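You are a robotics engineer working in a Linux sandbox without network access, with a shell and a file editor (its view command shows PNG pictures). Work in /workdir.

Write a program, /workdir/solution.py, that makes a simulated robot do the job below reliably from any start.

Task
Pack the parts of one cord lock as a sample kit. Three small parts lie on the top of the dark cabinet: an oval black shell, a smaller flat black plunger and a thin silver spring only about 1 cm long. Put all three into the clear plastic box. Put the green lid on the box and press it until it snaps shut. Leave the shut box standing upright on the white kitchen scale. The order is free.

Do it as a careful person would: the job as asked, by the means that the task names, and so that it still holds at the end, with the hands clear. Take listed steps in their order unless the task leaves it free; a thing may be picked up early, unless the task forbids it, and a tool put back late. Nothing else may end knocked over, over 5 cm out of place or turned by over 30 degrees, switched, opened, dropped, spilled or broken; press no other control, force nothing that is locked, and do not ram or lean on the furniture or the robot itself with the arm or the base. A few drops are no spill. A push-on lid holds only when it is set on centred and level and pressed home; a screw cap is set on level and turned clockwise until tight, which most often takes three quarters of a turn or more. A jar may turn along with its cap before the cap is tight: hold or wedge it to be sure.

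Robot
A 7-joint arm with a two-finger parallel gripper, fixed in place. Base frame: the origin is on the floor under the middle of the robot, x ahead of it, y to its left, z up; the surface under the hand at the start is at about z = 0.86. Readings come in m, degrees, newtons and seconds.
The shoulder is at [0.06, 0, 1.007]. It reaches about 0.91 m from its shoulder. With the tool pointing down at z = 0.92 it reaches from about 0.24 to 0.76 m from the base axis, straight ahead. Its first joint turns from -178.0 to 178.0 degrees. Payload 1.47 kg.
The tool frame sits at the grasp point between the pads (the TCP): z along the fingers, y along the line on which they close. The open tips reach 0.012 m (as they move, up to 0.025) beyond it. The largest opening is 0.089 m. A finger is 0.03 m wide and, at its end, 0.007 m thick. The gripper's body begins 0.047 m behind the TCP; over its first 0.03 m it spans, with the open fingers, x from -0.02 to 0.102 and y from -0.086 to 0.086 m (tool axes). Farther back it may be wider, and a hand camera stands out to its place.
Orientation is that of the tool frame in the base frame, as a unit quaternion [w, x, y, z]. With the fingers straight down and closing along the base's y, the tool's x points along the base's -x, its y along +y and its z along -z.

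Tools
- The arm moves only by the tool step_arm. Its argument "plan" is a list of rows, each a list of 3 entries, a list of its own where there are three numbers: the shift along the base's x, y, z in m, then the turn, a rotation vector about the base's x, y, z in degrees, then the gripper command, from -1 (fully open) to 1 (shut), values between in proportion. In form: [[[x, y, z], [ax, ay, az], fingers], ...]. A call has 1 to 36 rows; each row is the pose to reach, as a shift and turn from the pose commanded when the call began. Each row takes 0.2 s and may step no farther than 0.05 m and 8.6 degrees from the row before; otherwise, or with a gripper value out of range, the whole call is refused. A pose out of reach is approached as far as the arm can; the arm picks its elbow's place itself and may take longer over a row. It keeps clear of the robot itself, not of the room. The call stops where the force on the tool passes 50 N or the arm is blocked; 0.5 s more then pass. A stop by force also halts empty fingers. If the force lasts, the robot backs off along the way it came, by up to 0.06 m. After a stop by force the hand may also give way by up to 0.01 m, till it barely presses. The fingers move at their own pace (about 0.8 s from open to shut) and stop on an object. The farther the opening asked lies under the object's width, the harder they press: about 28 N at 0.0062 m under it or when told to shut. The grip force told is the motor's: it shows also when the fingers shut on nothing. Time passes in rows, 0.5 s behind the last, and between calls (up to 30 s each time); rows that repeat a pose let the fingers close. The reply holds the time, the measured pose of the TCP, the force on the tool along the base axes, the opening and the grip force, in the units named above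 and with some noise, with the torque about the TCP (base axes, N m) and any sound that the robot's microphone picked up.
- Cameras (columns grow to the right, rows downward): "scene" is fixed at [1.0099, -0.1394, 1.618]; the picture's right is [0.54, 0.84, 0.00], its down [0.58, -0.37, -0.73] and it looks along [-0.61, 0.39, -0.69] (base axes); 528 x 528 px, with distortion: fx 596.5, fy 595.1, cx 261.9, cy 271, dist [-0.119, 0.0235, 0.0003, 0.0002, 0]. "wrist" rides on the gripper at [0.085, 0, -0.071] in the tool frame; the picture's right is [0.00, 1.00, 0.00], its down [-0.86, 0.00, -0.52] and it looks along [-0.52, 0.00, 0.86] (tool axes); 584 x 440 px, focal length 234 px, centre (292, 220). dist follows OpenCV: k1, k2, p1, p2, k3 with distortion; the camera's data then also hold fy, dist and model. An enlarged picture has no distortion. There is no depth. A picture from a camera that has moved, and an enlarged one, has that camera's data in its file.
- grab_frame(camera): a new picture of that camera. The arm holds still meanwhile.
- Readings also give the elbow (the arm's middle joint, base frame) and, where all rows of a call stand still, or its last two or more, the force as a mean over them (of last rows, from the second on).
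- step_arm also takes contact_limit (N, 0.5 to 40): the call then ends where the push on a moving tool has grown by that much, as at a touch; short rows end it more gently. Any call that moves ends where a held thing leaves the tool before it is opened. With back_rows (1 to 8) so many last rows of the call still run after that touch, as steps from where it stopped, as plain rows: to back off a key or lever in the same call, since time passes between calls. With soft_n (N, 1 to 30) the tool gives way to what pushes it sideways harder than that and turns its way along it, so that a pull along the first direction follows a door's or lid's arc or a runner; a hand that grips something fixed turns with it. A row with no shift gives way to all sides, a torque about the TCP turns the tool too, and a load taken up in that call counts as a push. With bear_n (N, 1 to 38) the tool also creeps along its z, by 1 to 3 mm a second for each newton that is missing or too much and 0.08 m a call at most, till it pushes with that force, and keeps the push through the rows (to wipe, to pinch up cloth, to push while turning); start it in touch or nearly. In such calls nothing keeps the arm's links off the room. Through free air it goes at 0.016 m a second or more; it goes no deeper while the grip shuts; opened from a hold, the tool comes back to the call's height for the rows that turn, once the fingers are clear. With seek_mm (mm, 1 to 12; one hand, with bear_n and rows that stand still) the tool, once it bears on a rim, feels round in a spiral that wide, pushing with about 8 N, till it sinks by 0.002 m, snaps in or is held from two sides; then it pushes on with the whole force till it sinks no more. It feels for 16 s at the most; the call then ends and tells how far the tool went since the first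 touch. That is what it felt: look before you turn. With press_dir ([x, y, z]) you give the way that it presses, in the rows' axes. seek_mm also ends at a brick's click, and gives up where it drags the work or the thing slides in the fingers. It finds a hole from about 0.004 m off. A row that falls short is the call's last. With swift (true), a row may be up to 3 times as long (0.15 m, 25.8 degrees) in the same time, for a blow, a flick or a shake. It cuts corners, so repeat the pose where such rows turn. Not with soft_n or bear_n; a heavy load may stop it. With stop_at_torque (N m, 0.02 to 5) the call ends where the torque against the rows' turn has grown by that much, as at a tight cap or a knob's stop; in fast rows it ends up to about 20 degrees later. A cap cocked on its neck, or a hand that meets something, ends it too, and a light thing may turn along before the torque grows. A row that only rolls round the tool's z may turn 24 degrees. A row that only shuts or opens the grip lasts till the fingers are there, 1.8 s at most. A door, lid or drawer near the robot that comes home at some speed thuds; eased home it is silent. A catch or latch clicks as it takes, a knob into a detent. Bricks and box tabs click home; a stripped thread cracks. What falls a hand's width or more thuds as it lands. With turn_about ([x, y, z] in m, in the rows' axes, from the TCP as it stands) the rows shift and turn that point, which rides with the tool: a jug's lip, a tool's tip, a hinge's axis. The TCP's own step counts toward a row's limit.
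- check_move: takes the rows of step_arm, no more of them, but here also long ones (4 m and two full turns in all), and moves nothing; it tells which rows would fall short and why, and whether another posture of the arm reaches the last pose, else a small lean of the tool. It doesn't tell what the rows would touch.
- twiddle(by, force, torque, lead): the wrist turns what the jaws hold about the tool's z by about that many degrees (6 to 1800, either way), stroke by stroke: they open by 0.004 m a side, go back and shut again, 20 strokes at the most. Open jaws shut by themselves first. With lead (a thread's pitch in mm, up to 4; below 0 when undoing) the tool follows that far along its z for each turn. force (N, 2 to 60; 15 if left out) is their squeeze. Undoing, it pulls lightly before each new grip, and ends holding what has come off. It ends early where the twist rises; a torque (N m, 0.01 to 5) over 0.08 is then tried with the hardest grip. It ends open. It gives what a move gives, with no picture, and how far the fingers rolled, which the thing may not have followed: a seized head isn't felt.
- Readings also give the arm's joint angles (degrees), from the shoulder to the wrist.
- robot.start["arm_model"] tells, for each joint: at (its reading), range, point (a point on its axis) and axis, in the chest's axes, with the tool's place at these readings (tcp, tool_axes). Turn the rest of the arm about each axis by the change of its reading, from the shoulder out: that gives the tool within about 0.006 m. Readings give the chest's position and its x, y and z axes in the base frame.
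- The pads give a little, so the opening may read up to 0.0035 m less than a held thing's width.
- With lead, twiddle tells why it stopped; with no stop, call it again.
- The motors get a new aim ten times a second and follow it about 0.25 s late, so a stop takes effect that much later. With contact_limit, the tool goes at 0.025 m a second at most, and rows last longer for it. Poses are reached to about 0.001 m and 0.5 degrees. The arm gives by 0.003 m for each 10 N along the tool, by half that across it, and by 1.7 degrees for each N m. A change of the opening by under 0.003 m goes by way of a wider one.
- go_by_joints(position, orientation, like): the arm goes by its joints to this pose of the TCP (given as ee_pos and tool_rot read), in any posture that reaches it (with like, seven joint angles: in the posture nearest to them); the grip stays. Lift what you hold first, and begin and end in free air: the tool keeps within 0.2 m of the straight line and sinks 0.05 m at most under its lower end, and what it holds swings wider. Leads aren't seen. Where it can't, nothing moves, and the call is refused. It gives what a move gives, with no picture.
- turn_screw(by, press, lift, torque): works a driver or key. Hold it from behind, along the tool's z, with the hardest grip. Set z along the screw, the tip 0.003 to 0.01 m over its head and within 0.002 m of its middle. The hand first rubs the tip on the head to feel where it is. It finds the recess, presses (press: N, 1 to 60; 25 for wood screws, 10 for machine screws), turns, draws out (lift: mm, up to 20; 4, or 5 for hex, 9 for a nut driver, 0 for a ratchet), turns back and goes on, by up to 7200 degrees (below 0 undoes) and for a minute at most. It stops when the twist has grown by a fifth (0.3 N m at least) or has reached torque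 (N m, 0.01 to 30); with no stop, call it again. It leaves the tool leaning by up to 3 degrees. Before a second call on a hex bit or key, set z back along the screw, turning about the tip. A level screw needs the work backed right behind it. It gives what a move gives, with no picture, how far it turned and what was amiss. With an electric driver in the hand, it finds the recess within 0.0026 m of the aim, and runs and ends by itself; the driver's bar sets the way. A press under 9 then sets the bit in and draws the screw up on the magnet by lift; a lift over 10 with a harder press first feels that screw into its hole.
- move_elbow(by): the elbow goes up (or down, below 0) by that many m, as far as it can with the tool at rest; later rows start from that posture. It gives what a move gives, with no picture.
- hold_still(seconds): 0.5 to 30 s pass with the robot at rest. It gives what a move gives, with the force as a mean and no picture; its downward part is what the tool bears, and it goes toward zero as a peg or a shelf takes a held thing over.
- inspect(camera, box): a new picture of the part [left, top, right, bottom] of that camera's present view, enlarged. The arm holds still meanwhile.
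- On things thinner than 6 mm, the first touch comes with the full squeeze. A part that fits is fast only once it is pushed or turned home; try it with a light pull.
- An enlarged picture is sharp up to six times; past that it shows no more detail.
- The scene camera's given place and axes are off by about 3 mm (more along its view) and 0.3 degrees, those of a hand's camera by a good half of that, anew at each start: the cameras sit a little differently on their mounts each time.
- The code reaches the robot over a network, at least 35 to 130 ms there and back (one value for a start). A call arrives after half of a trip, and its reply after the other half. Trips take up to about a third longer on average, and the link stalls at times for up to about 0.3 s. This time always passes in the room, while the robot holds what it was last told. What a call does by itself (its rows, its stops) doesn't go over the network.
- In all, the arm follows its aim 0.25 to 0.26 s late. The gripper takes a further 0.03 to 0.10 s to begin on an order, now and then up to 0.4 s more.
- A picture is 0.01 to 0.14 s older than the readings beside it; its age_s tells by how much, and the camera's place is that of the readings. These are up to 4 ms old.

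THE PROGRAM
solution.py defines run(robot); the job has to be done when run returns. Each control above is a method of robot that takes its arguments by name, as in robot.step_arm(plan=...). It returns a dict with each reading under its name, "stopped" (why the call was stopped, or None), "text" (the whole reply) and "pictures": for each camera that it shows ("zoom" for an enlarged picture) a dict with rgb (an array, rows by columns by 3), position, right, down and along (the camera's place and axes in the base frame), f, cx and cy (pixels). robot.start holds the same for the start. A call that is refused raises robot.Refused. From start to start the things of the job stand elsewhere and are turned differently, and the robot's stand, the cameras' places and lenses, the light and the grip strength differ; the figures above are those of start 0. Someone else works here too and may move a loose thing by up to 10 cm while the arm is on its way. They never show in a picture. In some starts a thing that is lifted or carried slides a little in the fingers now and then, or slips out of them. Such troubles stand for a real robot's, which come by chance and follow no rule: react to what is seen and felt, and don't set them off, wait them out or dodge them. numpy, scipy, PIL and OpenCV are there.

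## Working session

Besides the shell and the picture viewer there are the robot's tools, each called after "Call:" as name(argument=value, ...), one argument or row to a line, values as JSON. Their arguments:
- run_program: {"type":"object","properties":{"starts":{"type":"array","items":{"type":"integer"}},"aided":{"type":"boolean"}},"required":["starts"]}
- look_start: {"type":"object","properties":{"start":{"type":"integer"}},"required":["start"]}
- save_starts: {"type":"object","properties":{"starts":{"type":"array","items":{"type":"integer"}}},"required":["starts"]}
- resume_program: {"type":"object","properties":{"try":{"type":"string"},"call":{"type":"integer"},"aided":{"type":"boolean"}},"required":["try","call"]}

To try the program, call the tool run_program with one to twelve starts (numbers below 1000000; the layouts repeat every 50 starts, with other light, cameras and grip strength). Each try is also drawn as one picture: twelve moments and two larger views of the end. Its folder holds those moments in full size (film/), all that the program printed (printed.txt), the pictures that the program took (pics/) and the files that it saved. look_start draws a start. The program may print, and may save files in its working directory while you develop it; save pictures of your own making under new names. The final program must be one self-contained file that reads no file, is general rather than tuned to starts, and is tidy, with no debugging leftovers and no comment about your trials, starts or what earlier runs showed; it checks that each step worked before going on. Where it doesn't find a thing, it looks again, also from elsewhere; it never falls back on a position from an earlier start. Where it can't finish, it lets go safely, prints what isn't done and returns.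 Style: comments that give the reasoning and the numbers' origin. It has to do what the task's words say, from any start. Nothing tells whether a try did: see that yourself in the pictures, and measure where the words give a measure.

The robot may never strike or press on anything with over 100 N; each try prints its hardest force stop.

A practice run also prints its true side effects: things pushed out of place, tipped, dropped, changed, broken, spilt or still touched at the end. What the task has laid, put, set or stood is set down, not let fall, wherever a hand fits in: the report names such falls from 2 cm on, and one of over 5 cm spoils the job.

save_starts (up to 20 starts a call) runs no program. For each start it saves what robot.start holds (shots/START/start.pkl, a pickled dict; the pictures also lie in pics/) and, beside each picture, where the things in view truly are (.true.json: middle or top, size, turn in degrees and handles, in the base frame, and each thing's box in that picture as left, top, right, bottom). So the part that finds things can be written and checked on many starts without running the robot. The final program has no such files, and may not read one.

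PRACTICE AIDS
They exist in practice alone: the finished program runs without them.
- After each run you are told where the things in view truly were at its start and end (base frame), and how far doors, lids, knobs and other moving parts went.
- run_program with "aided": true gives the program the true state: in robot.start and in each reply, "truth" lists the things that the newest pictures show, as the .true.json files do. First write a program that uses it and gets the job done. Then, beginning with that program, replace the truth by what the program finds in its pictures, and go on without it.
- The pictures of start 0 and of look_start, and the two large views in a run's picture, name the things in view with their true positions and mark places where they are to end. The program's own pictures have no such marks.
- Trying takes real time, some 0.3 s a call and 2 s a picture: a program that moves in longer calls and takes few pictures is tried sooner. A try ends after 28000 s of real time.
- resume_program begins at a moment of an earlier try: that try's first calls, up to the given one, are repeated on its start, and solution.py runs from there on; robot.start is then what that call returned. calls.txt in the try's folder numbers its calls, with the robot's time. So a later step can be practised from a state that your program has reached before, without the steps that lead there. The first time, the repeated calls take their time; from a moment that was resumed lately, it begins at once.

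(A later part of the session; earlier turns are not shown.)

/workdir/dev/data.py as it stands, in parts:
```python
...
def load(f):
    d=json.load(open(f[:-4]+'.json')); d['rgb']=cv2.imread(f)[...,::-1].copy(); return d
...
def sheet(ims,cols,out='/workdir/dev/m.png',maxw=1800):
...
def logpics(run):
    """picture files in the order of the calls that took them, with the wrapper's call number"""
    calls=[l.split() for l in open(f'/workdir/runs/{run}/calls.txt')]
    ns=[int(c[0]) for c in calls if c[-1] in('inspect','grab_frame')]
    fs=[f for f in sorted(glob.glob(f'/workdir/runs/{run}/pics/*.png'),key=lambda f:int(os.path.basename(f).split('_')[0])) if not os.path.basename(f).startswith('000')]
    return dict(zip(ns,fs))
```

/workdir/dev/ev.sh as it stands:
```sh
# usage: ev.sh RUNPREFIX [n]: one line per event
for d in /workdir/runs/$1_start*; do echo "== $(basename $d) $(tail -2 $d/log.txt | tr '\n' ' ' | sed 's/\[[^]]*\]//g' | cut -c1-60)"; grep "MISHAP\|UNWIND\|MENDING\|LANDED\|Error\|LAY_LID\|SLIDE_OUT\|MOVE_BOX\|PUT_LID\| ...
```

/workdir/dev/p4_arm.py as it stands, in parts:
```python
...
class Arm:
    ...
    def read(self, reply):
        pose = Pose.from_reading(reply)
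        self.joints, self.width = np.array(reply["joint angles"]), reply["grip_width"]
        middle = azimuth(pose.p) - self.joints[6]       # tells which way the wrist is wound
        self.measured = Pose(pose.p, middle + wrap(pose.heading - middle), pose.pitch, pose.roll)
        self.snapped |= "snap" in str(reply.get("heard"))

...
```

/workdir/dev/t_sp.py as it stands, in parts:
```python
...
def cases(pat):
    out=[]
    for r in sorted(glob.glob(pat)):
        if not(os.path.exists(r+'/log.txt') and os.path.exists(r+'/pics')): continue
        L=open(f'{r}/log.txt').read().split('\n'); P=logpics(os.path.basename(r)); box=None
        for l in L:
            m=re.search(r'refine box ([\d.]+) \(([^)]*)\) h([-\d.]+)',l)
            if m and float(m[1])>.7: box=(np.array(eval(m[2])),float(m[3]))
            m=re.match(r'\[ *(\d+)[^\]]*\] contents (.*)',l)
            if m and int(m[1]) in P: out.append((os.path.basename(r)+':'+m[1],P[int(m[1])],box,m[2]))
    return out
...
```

Call:
run_program(
  starts=[17,18,19,21,22,23,24,25],
  aided=true,
)

```text
start 17: the program ran to its end; ended at 668 s after 301 calls; force stops 0; side effects: none; picture: runs/067_start17/film.png
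truly, at the start (base frame, m): cord lock shell middle [0.381, 0.179, 0.863], turned 177.0 degrees; spare lidded box middle [0.658, 0.211, 0.89], turned -127.0 degrees; cord lock plunger middle [0.293, 0.344, 0.862], turned -107.0 degrees; kitchen scale pan top [0.462, 0.54, 0.878], turned -45.0 degrees; kitchen scale tare button middle [0.427, 0.427, 0.879], slid to -0.0 (shut 0.0, open 0.002); kitchen scale middle [0.449, 0.527, 0.869], turned -45.0 degrees; lid middle [0.463, 0.103, 0.878], turned 45.0 degrees
truly, at the end (base frame, m): spare lidded box middle [0.442, 0.53, 0.908], turned 131.0 degrees; cord lock plunger middle [0.465, 0.511, 0.884], turned -139.0 degrees; lid middle [0.442, 0.53, 0.937], turned -48.0 degrees; kitchen scale tare button middle [0.427, 0.427, 0.879], slid to -0.0 (shut 0.0, open 0.002); kitchen scale middle [0.449, 0.527, 0.869], turned -45.0 degrees
truly, parts that move: kitchen scale tare button slides from 0 (shut) to 2 (open) mm: -0 at the start, -0 to -0 on the way, -0 at the end; middle cabinet drawer slides from 0 (shut) to 320 (open) mm: 0 at the start, 0 to 0 on the way, 0 at the end; left cabinet drawer slides from 0 (shut) to 320 (open) mm: 0 at the start, 0 to 0 on the way, 0 at the end; right cabinet drawer slides from 0 (shut) to 320 (open) mm: 0 at the start, 0 to 0 on the way, 0 at the end
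Done: the three parts are in the shut box, which stands on the scale.

start 18: the program ran to its end; ended at 655 s after 304 calls; force stops 0; side effects: none; picture: runs/067_start18/film.png
truly, at the start (base frame, m): cord lock shell middle [0.491, 0.344, 0.863], turned -95.0 degrees; spare lidded box middle [0.496, 0.652, 0.89], turned 130.0 degrees; cord lock plunger middle [0.43, 0.334, 0.862], turned -28.0 degrees; kitchen scale pan top [0.27, 0.645, 0.878], turned 0.0 degrees; lid middle [0.58, 0.337, 0.878], turned 90.0 degrees
truly, at the end (base frame, m): cord lock shell middle [0.243, 0.63, 0.885], turned -85.0 degrees; spare lidded box middle [0.269, 0.626, 0.908], turned 180.0 degrees; kitchen scale pan top [0.27, 0.645, 0.878], turned 0.0 degrees; lid middle [0.269, 0.626, 0.937], turned 0.0 degrees; kitchen scale tare button middle [0.325, 0.541, 0.879], slid to -0.0 (shut 0.0, open 0.002); kitchen scale middle [0.27, 0.627, 0.869], turned 0.0 degrees
truly, parts that move: kitchen scale tare button slides from 0 (shut) to 2 (open) mm: -0 at the start, -0 to -0 on the way, -0 at the end; left cabinet drawer slides from 0 (shut) to 320 (open) mm: 0 at the start, 0 to 0 on the way, 0 at the end; middle cabinet drawer slides from 0 (shut) to 320 (open) mm: 0 at the start, 0 to 0 on the way, 0 at the end
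Done: the three parts are in the shut box, which stands on the scale.

start 19: the program ran to its end; ended at 641 s after 295 calls; force stops 0; side effects: none; picture: runs/067_start19/film.png
truly, at the start (base frame, m): cord lock shell middle [0.466, -0.008, 0.863], turned -127.0 degrees; spare lidded box middle [0.695, -0.089, 0.89], turned -42.0 degrees; cord lock plunger middle [0.334, 0.342, 0.862], turned -23.0 degrees; kitchen scale pan top [0.658, 0.32, 0.878], turned -90.0 degrees; mug middle [0.468, -0.36, 0.907], turned 0.0 degrees; lid middle [0.35, 0.01, 0.878], turned 0.0 degrees; flask cup middle [0.68, -0.33, 1.092], turned 0.0 degrees; vacuum flask middle [0.68, -0.33, 0.986], turned 0.0 degrees; right cabinet drawer middle [0.432, -0.264, 0.735], slid to 0.0 (shut 0.0, open 0.32)
truly, at the end (base frame, m): spare lidded box middle [0.637, 0.323, 0.908], turned 90.0 degrees; lid middle [0.637, 0.323, 0.939], turned -90.0 degrees; kitchen scale tare button middle [0.554, 0.265, 0.879], slid to -0.0 (shut 0.0, open 0.002); kitchen scale middle [0.64, 0.32, 0.869], turned -90.0 degrees; left cabinet drawer middle [0.432, 0.324, 0.735], slid to 0.0 (shut 0.0, open 0.32)
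truly, parts that move: right cabinet drawer slides from 0 (shut) to 320 (open) mm: 0 at the start, 0 to 0 on the way, 0 at the end; kitchen scale tare button slides from 0 (shut) to 2 (open) mm: -0 at the start, -0 to -0 on the way, -0 at the end; left cabinet drawer slides from 0 (shut) to 320 (open) mm: 0 at the start, 0 to 0 on the way, 0 at the end; middle cabinet drawer slides from 0 (shut) to 320 (open) mm: 0 at the start, 0 to 0 on the way, 0 at the end
Done: the three parts are in the shut box, which stands on the scale.

start 21: the program ran to its end; ended at 614 s after 287 calls; force stops 0; side effects: none; picture: runs/067_start21/film.png
truly, at the start (base frame, m): cord lock shell middle [0.383, 0.202, 0.863], turned -9.0 degrees; spare lidded box middle [0.639, 0.448, 0.89], turned -111.0 degrees; cord lock plunger middle [0.318, 0.161, 0.862], turned -49.0 degrees; kitchen scale pan top [0.32, 0.551, 0.878], turned 0.0 degrees; kitchen scale middle [0.32, 0.533, 0.869], turned 0.0 degrees; kitchen scale tare button middle [0.375, 0.447, 0.879], slid to -0.0 (shut 0.0, open 0.002)
truly, at the end (base frame, m): spare lidded box middle [0.323, 0.532, 0.908], turned 180.0 degrees; kitchen scale pan top [0.32, 0.551, 0.878], turned 0.0 degrees; lid middle [0.323, 0.533, 0.939], turned 0.0 degrees; kitchen scale tare button middle [0.375, 0.447, 0.879], slid to -0.0 (shut 0.0, open 0.002); kitchen scale middle [0.32, 0.533, 0.869], turned 0.0 degrees
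truly, parts that move: kitchen scale tare button slides from 0 (shut) to 2 (open) mm: -0 at the start, -0 to 0.5 on the way, -0 at the end; middle cabinet drawer slides from 0 (shut) to 320 (open) mm: 0 at the start, 0 to 0 on the way, 0 at the end; left cabinet drawer slides from 0 (shut) to 320 (open) mm: 0 at the start, 0 to 0 on the way, 0 at the end; right cabinet drawer slides from 0 (shut) to 320 (open) mm: 0 at the start, 0 to 0 on the way, 0 at the end
Done: the three parts are in the shut box, which stands on the scale.

start 22: the program ran to its end; ended at 1031 s after 529 calls; force stops 0; side effects: none; picture: runs/067_start22/film.png
truly, at the start (base frame, m): cord lock shell middle [0.727, 0.456, 0.863], turned -6.0 degrees; spare lidded box middle [0.583, 0.61, 0.89], turned 58.0 degrees; cord lock plunger middle [0.411, 0.246, 0.862], turned 28.0 degrees; kitchen scale pan top [0.398, 0.558, 0.878], turned 0.0 degrees
truly, at the end (base frame, m): spare lidded box middle [0.4, 0.539, 0.908], turned 0.0 degrees; lid middle [0.4, 0.539, 0.937], turned 0.0 degrees; kitchen scale tare button middle [0.453, 0.454, 0.879], slid to -0.0 (shut 0.0, open 0.002); kitchen scale middle [0.398, 0.54, 0.869], turned 0.0 degrees
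truly, parts that move: kitchen scale tare button slides from 0 (shut) to 2 (open) mm: -0 at the start, -0 to -0 on the way, -0 at the end; left cabinet drawer slides from 0 (shut) to 320 (open) mm: 0 at the start, 0 to 0 on the way, 0 at the end; middle cabinet drawer slides from 0 (shut) to 320 (open) mm: 0 at the start, 0 to 0 on the way, 0 at the end; right cabinet drawer slides from 0 (shut) to 320 (open) mm: 0 at the start, 0 to 0 on the way, 0 at the end
Done: the three parts are in the shut box, which stands on the scale.

start 23: the program ran to its end; ended at 528 s after 232 calls; force stops 0; side effects: none; picture: runs/067_start23/film.png
truly, at the start (base frame, m): cord lock shell middle [0.347, 0.315, 0.863], turned 70.0 degrees; spare lidded box middle [0.673, 0.155, 0.89], turned 120.0 degrees; cord lock plunger middle [0.516, 0.245, 0.862], turned -107.0 degrees; kitchen scale pan top [0.466, 0.535, 0.878], turned -45.0 degrees; lid middle [0.467, 0.098, 0.878], turned 45.0 degrees; kitchen scale tare button middle [0.431, 0.423, 0.879], slid to -0.0 (shut 0.0, open 0.002)
truly, at the end (base frame, m): spare lidded box middle [0.453, 0.521, 0.908], turned 135.0 degrees; lid middle [0.453, 0.521, 0.939], turned -45.0 degrees; kitchen scale tare button middle [0.431, 0.423, 0.879], slid to -0.0 (shut 0.0, open 0.002); kitchen scale middle [0.453, 0.522, 0.869], turned -45.0 degrees
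truly, parts that move: kitchen scale tare button slides from 0 (shut) to 2 (open) mm: -0 at the start, -0 to -0 on the way, -0 at the end; left cabinet drawer slides from 0 (shut) to 320 (open) mm: 0 at the start, 0 to 0 on the way, 0 at the end; middle cabinet drawer slides from 0 (shut) to 320 (open) mm: 0 at the start, 0 to 0 on the way, 0 at the end; right cabinet drawer slides from 0 (shut) to 320 (open) mm: 0 at the start, 0 to 0 on the way, 0 at the end
Done: the three parts are in the shut box, which stands on the scale.

start 24: the program ran to its end; ended at 561 s after 266 calls; force stops 0; side effects: none; picture: runs/067_start24/film.png
truly, at the start (base frame, m): cord lock shell middle [0.238, 0.544, 0.863], turned 98.0 degrees; spare lidded box middle [0.687, 0.358, 0.89], turned -155.0 degrees; cord lock plunger middle [0.202, 0.287, 0.862], turned -179.0 degrees; kitchen scale pan top [0.39, 0.612, 0.878], turned -45.0 degrees; kitchen scale tare button middle [0.355, 0.499, 0.879], slid to -0.0 (shut 0.0, open 0.002); lid middle [0.391, 0.175, 0.878], turned 45.0 degrees; kitchen scale middle [0.377, 0.599, 0.869], turned -45.0 degrees
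truly, at the end (base frame, m): lid middle [0.38, 0.598, 0.939], turned 135.0 degrees; kitchen scale tare button middle [0.355, 0.499, 0.879], slid to -0.0 (shut 0.0, open 0.002); kitchen scale middle [0.377, 0.599, 0.869], turned -45.0 degrees
truly, parts that move: kitchen scale tare button slides from 0 (shut) to 2 (open) mm: -0 at the start, -0 to -0 on the way, -0 at the end; left cabinet drawer slides from 0 (shut) to 320 (open) mm: 0 at the start, 0 to 0 on the way, 0 at the end; middle cabinet drawer slides from 0 (shut) to 320 (open) mm: 0 at the start, 0 to 0 on the way, 0 at the end; right cabinet drawer slides from 0 (shut) to 320 (open) mm: 0 at the start, 0 to 0 on the way, 0 at the end
Done: the three parts are in the shut box, which stands on the scale.

start 25: the program ran to its end; ended at 425 s after 189 calls; force stops 0; side effects: none; picture: runs/067_start25/film.png
truly, at the start (base frame, m): cord lock shell middle [0.594, 0.579, 0.863], turned -112.0 degrees; spare lidded box middle [0.483, 0.65, 0.89], turned 97.0 degrees; cord lock plunger middle [0.306, 0.359, 0.862], turned -70.0 degrees; kitchen scale pan top [0.32, 0.646, 0.878], turned 0.0 degrees; kitchen scale tare button middle [0.375, 0.542, 0.879], slid to -0.0 (shut 0.0, open 0.002); kitchen scale middle [0.32, 0.628, 0.869], turned 0.0 degrees
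truly, at the end (base frame, m): cord lock shell middle [0.299, 0.616, 0.885], turned -97.0 degrees; spare lidded box middle [0.324, 0.624, 0.908], turned 0.0 degrees; cord lock plunger middle [0.35, 0.62, 0.884], turned 180.0 degrees; kitchen scale pan top [0.32, 0.646, 0.878], turned 0.0 degrees; lid middle [0.63, 0.338, 0.878], turned 90.0 degrees; kitchen scale tare button middle [0.375, 0.542, 0.879], slid to -0.0 (shut 0.0, open 0.002); middle cabinet drawer middle [0.67, 0.382, 0.735], slid to 0.0 (shut 0.0, open 0.32); left cabinet drawer middle [0.376, 0.382, 0.735], slid to 0.0 (shut 0.0, open 0.32)
truly, parts that move: kitchen scale tare button slides from 0 (shut) to 2 (open) mm: -0 at the start, -0 to -0 on the way, -0 at the end; left cabinet drawer slides from 0 (shut) to 320 (open) mm: 0 at the start, 0 to 0 on the way, 0 at the end; middle cabinet drawer slides from 0 (shut) to 320 (open) mm: 0 at the start, 0 to 0 on the way, 0 at the end
Not done: the lid is not shut.
```

```bash
cd /workdir/dev; bash ev.sh 067 500
```

```text
== 067_start17  PRINT Done: the three parts are in the shut box, which stan
19 MOVE_BOX ; 69 ! row 6: slip; 115 TURN; 115 UNWIND [ 30. -36. -11. 130. -8. 73. 7.]; 155 LANDED sabotaged; 171 ! the lid lies upside down; 178 ASIDE ; 191 TURN; 191 UNWIND [ 25. -24. 3. 125. 2. 68. -2.]; 235 PUT_LID ; 236 ! row 16: slip; 240 ASIDE ; 267 PUT_LID ; 268 ! row 8: slip; (+3 repeats)
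== 067_start18  PRINT Done: the three parts are in the shut box, which stan
21 MOVE_BOX ; 23 ! the box has been moved; 105 ASIDE ; 112 ! row 12: slip; 138 TURN; 138 UNWIND [ 77. -28. -18. 124. -10. 72. 9.]; 180 LANDED sabotaged; 197 ! the lid lies upside down; 204 ASIDE ; 211 ! row 14: slip; 224 ! row 9: slip; 228 TURN; 228 UNWIND [ 35. -15. 8. 112. 3. 72. -2.]; 268 PUT_LID ; 269 ! row 16: slip; (+5 repeats)
== 067_start19  PRINT Done: the three parts are in the shut box, which stan
29 MOVE_BOX ; 31 ! the box has been moved; 48 ! row 2: slip; 113 TURN; 113 UNWIND [-13. -58. 8. 140. 8. 87. -10.]; 154 LANDED sabotaged; 170 ! the lid lies upside down; 177 ASIDE ; 184 ! row 2: slip; 201 TURN; 201 UNWIND [-12. -42. 15. 135. 13. 74. -13.]; 217 ! row 14: slip; 222 ASIDE ; 235 TURN; 235 UNWIND [ -2. -41. 5. 137. 5. 72. -4.]; 279 PUT_LID ; (+3 repeats)
== 067_start21  PRINT Done: the three parts are in the shut box, which stan
21 MOVE_BOX ; 94 ASIDE ; 101 ! row 9: slip; 109 TURN; 109 UNWIND [ 29. -11. -0. 108. 0. 71. -0.]; 150 LANDED sabotaged; 166 ! the lid lies upside down; 172 TURN; 172 UNWIND [ 19. -8. 19. 109. 4. 67. -3.]; 200 ASIDE ; 226 TURN; 226 UNWIND [ 12. -32. 19. 129. 12. 70. -11.]; 268 PUT_LID ; (+2 repeats)
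== 067_start22  PRINT Done: the three parts are in the shut box, which stan
31 MOVE_BOX ; 144 UNWIND [-63. -29. 112. 62. 33. 87. -16.]; 186 ASIDE ; 250 TURN; 250 UNWIND [ 33. -30. 7. 127. 4. 72. -3.]; 339 LANDED sabotaged; 404 ! the lid lies upside down; 411 ASIDE ; 418 ! row 17: slip; 422 TURN; 422 UNWIND [ 34. -31. 5. 125. 3. 74. -3.]; 514 PUT_LID ; (+2 repeats)
== 067_start23  PRINT Done: the three parts are in the shut box, which stan
45 ! nohold spring; 79 MOVE_BOX ; 95 TURN; 95 UNWIND [ 24. -34. -8. 130. -6. 73. 5.]; 136 LANDED sabotaged; 152 ! the lid lies upside down; 159 ASIDE ; 172 TURN; 172 UNWIND [ 47. -30. -18. 128. -11. 69. 9.]; 216 PUT_LID ; 
== 067_start24  PRINT Done: the three parts are in the shut box, which stan
31 MOVE_BOX ; 103 TURN; 103 UNWIND [ 27. -43. 1. 135. 0. 76. -0.]; 118 ! row 18: slip; 128 TURN; 128 UNWIND [ 42. -39. -18. 131. -14. 75. 13.]; 169 LANDED sabotaged; 185 ! the lid lies upside down; 192 ASIDE ; 205 TURN; 205 UNWIND [ 16. -30. 19. 128. 12. 69. -10.]; 250 PUT_LID ; (+1 repeats)
== 067_start25  PRINT Not done: the lid is not shut.  END real 476 
33 MOVE_BOX ; 35 ! the box has been moved; 131 ASIDE ; 131 ! there is no room for the lid; (+15 repeats)
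```

```bash
cd /workdir/dev && sed -n '/^\[172/,/^\[226/p' ../runs/067_start21/log.txt | grep "TURN\|  lid \[\|feel\|MISHAP\|grip" | cut -c1-125 | head -24; grep "contents" ../runs/067_start22/log.txt; grep "^\[[^]]*\] cabinet\|clutter" ../runs/067_start25/log.txt | head -3 | cut -c1-200; python - <<'EOF'
import sys; sys.path.insert(0,'/workdir/dev')
from data import *
P=logpics('067_start21'); ks=[k for k in P if 172<=k<=200]; ims=[]
for k in ks:
    im=load(P[k])['rgb']
    if im.shape[0]==im.shape[1] or k>196: im=cv2.resize(im,(350,350)); cv2.putText(im,str(k),(5,20),0,.6,(255,0,0),2); ims.append(im*1.2)
P=logpics('067_start22'); import re
n=int(re.search(r'\[ *(\d+)[^\]]*\] contents',open('/workdir/runs/067_start22/log.txt').read())[1]); ims.append(cv2.resize(load(P[n])['rgb'],(350,350)))
sheet(ims[-10:],5)
EOF
```

```text
[172 379.4] TURN_OVER (0.4850,0.3600,0.8807) h53.1 170.0x98.0
[174 382.2]   lid [0.485, 0.362, 0.868] 53.0 180 [ 16.  -0.  16.  74.   0. 106.   0.]
[177 388.0]   lid [0.485, 0.362, 0.868] 53.0 180 [ 34.   7.  27. 121. -54.  73. 125.]
[179 395.8]   feel -14.9 xy err 0.8 at (0.4261,0.3001,0.8944) h-36.5 p48.5 r0.7 w 0.0303
[180 395.8]   lid [0.485, 0.362, 0.868] 53.0 180 [ 34.  13.  26. 124. -59.  70. 132.]
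[182 397.1]   lid [0.485, 0.362, 0.868] 53.0 180 [ 34.  13.  26. 123. -59.  70. 132.]
[183 398.8]   grip 0.0000 -> 0.0036
[184 398.8]   lid [0.485, 0.363, 0.869] 53.0 180 [ 34.  13.  26. 123. -59.  70. 132.]
[186 400.3]   lid [0.486, 0.363, 0.879] 53.0 179 [ 34.  12.  26. 123. -58.  70. 130.]
[188 405.0]   lid [0.47, 0.371, 0.933] 54.0 82 [ 6. 24. 14. 98. 34. 89. 46.]
[189 410.5]   feel -1.5 xy err 1.0 at (0.4444,0.2861,0.9146) h-36.2 p-49.9 r-0.4 w 0.0036
[190 410.5]   lid [0.471, 0.37, 0.91] 54.0 82 [ 6. 26. 14. 99. 34. 87. 45.]
[191 412.0]   grip 0.0200 -> 0.0199
[192 412.0]   lid [0.413, 0.413, 0.879] 53.0 167 [  6.  26.  14. 100.  34.  87.  45.]
[194 413.3]   lid [0.413, 0.413, 0.879] 53.0 167 [ 6. 26. 14. 99. 34. 87. 45.]
[196 417.6]   lid [0.413, 0.413, 0.879] 53.0 167 [ 3. 36. 11. 84. 30. 96. 44.]
[204 437.8]   feel -18.4 xy err 0.7 at (0.3909,0.4302,0.9116) h53.1 p-0.8 r-19.5 w 0.03
[206 440.6]   grip 0.0000 -> 0.0036
[209 453.9]   feel -13.9 xy err 0.7 at (0.4653,0.3288,0.8941) h83.1 p0.1 r0.2 w 0.0029
[210 455.3]   grip 0.0240 -> 0.0241
[216 473.0]   feel -16.6 xy err 1.1 at (0.4701,0.3261,0.8914) h83.4 p0.2 r-0.0 w 0.0299
[218 475.8]   grip 0.0000 -> 0.0031
[222 489.4]   feel -15.5 xy err 0.9 at (0.3744,0.2709,0.8925) h83.4 p0.2 r-0.0 w 0.0031
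[223 491.0]   grip 0.0240 -> 0.024
[118 290.1] contents {'spring', 'shell'}
[200 435.8] contents {'spring', 'shell'}
[280 565.0] contents {'spring', 'shell'}
[345 684.5] contents {'spring', 'shell'}
[456 890.6] contents {'spring', 'shell'}
[  3   6.3] cabinet (0.6650,0.4750,0.8600) h-0.5 920.0x520.0
[  7  14.3] cabinet (0.6650,0.4750,0.8600) h-0.5 920.0x520.0
[  7  14.3] clutter 0.92 714 [(25, 0), (25, 5), (25, 10), (30, -5), (30, 0), (30, 5), (30, 10), (35, -5), (35, 0), (35, 5), (40, -5), (40, 0), (45, -5)]
```

View /workdir/dev/m.png

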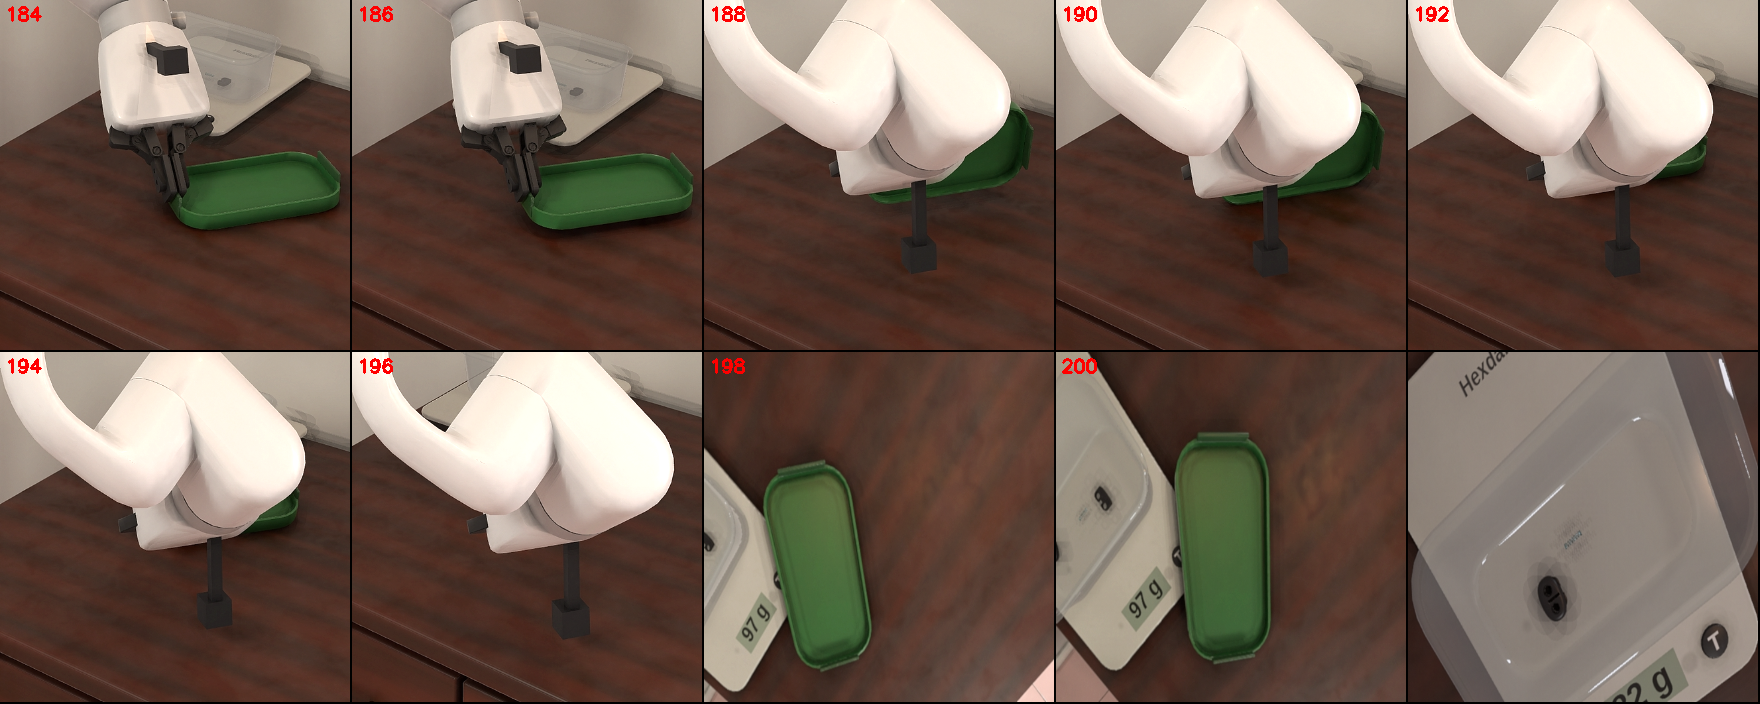

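```bash
cd /workdir/dev && sed -n '1,/contents/p' ../runs/067_start22/log.txt | grep "PACK\|MOVE_BOX\|feel\|grip 0\|TRUTH\|parts \[" | cut -c1-135 | tail -32;  python - <<'EOF'
import sys,re; sys.path.insert(0,'/workdir/dev')
from data import *
P=logpics('067_start22'); im=load(P[118])['rgb'][200:370,120:300]; im2=load(P[456])['rgb'][150:370,100:330]
sheet([cv2.resize(x,(500,480),interpolation=cv2.INTER_CUBIC)*1.8 for x in (im,im2)],2)
EOF
```

```text
[ 71 168.4]   TRUTH moved cord lock plunger [0.333, 0.294, 0.904] -> [0.336, 0.293, 0.866] -89.0 0
[ 71 168.4]   feel -3.2 xy err 0.2 at (0.3594,0.3412,0.9208) h-0.0 p-0.6 r6.2 w 0.0075
[ 72 169.9]   grip 0.0300 -> 0.03
[ 77 177.4]   parts [spring (0.4984,0.3015,0.8630) h52.2 13.1x3.9 err along -0.6 across 1.6 yaw -0.8 ]
[ 79 180.5]   parts [shell (0.7254,0.4569,0.8630) h175.3 22.8x15.8 err along 1.7 across -0.8 yaw 1.3 t]
[ 79 180.5] PACK spring
[ 81 190.5]   feel 0.0 xy err 2.4 at (0.4979,0.3038,0.8850) h-37.7 p-0.0 r-0.1 w 0.03
[ 82 192.1]   grip 0.0000 -> 0.012
[ 87 206.8]   feel 1.1 xy err 1.0 at (0.3569,0.3012,0.8909) h90.2 p8.2 r0.1 w 0.012
[ 88 208.1]   grip 0.0190 -> 0.019
[ 93 217.4]   parts [shell (0.7255,0.4570,0.8630) h175.2 22.8x15.7 err along 1.6 across -0.9 yaw 1.2 t]
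[ 93 217.4] PACK shell
[ 95 225.5]   feel -0.6 xy err 1.9 at (0.7234,0.4586,0.8886) h10.3 p30.1 r0.1 w 0.0371
[ 96 227.1]   grip 0.0000 -> 0.015
[100 240.4]   feel 8.7 xy err 0.3 at (0.3322,0.3000,0.8985) h89.9 p8.1 r-0.0 w 0.0147
[101 241.8]   grip 0.0217 -> 0.0218
[104 247.1] MOVE_BOX 
[108 255.4]   grip 0.0000 -> 0.0074
[109 256.8]   TRUTH moved cord lock shell [0.332, 0.295, 0.871] -> [0.332, 0.292, 0.886] 88.0 0
[109 256.8]   TRUTH moved cord lock plunger [0.334, 0.295, 0.866] -> [0.334, 0.293, 0.881] -90.0 0
[109 256.8]   TRUTH moved small spring [0.357, 0.31, 0.865] -> [0.357, 0.307, 0.88] -90.0 0
[110 260.2]   TRUTH moved cord lock shell [0.332, 0.292, 0.886] -> [0.539, 0.343, 0.934] 88.0 0
[110 260.2]   TRUTH moved cord lock plunger [0.334, 0.293, 0.881] -> [0.541, 0.343, 0.928] -90.0 0
[110 260.2]   TRUTH moved small spring [0.357, 0.307, 0.88] -> [0.564, 0.358, 0.928] -90.0 0
[111 274.7]   TRUTH moved cord lock shell [0.539, 0.343, 0.934] -> [0.374, 0.53, 0.923] 89.0 1
[111 274.7]   TRUTH moved cord lock plunger [0.541, 0.343, 0.928] -> [0.376, 0.53, 0.918] -90.0 1
[111 274.7]   TRUTH moved small spring [0.564, 0.358, 0.928] -> [0.399, 0.545, 0.917] -90.0 1
[112 281.4]   TRUTH moved cord lock shell [0.374, 0.53, 0.923] -> [0.373, 0.53, 0.889] 89.0 0
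[112 281.4]   TRUTH moved cord lock plunger [0.376, 0.53, 0.918] -> [0.375, 0.53, 0.884] -90.0 0
[112 281.4]   TRUTH moved small spring [0.399, 0.545, 0.917] -> [0.398, 0.545, 0.883] -89.0 0
[112 281.4]   feel 0.3 xy err 0.7 at (0.3985,0.4937,0.9423) h0.1 p0.2 r-6.1 w 0.0074
[113 283.0]   grip 0.0300 -> 0.0304
```

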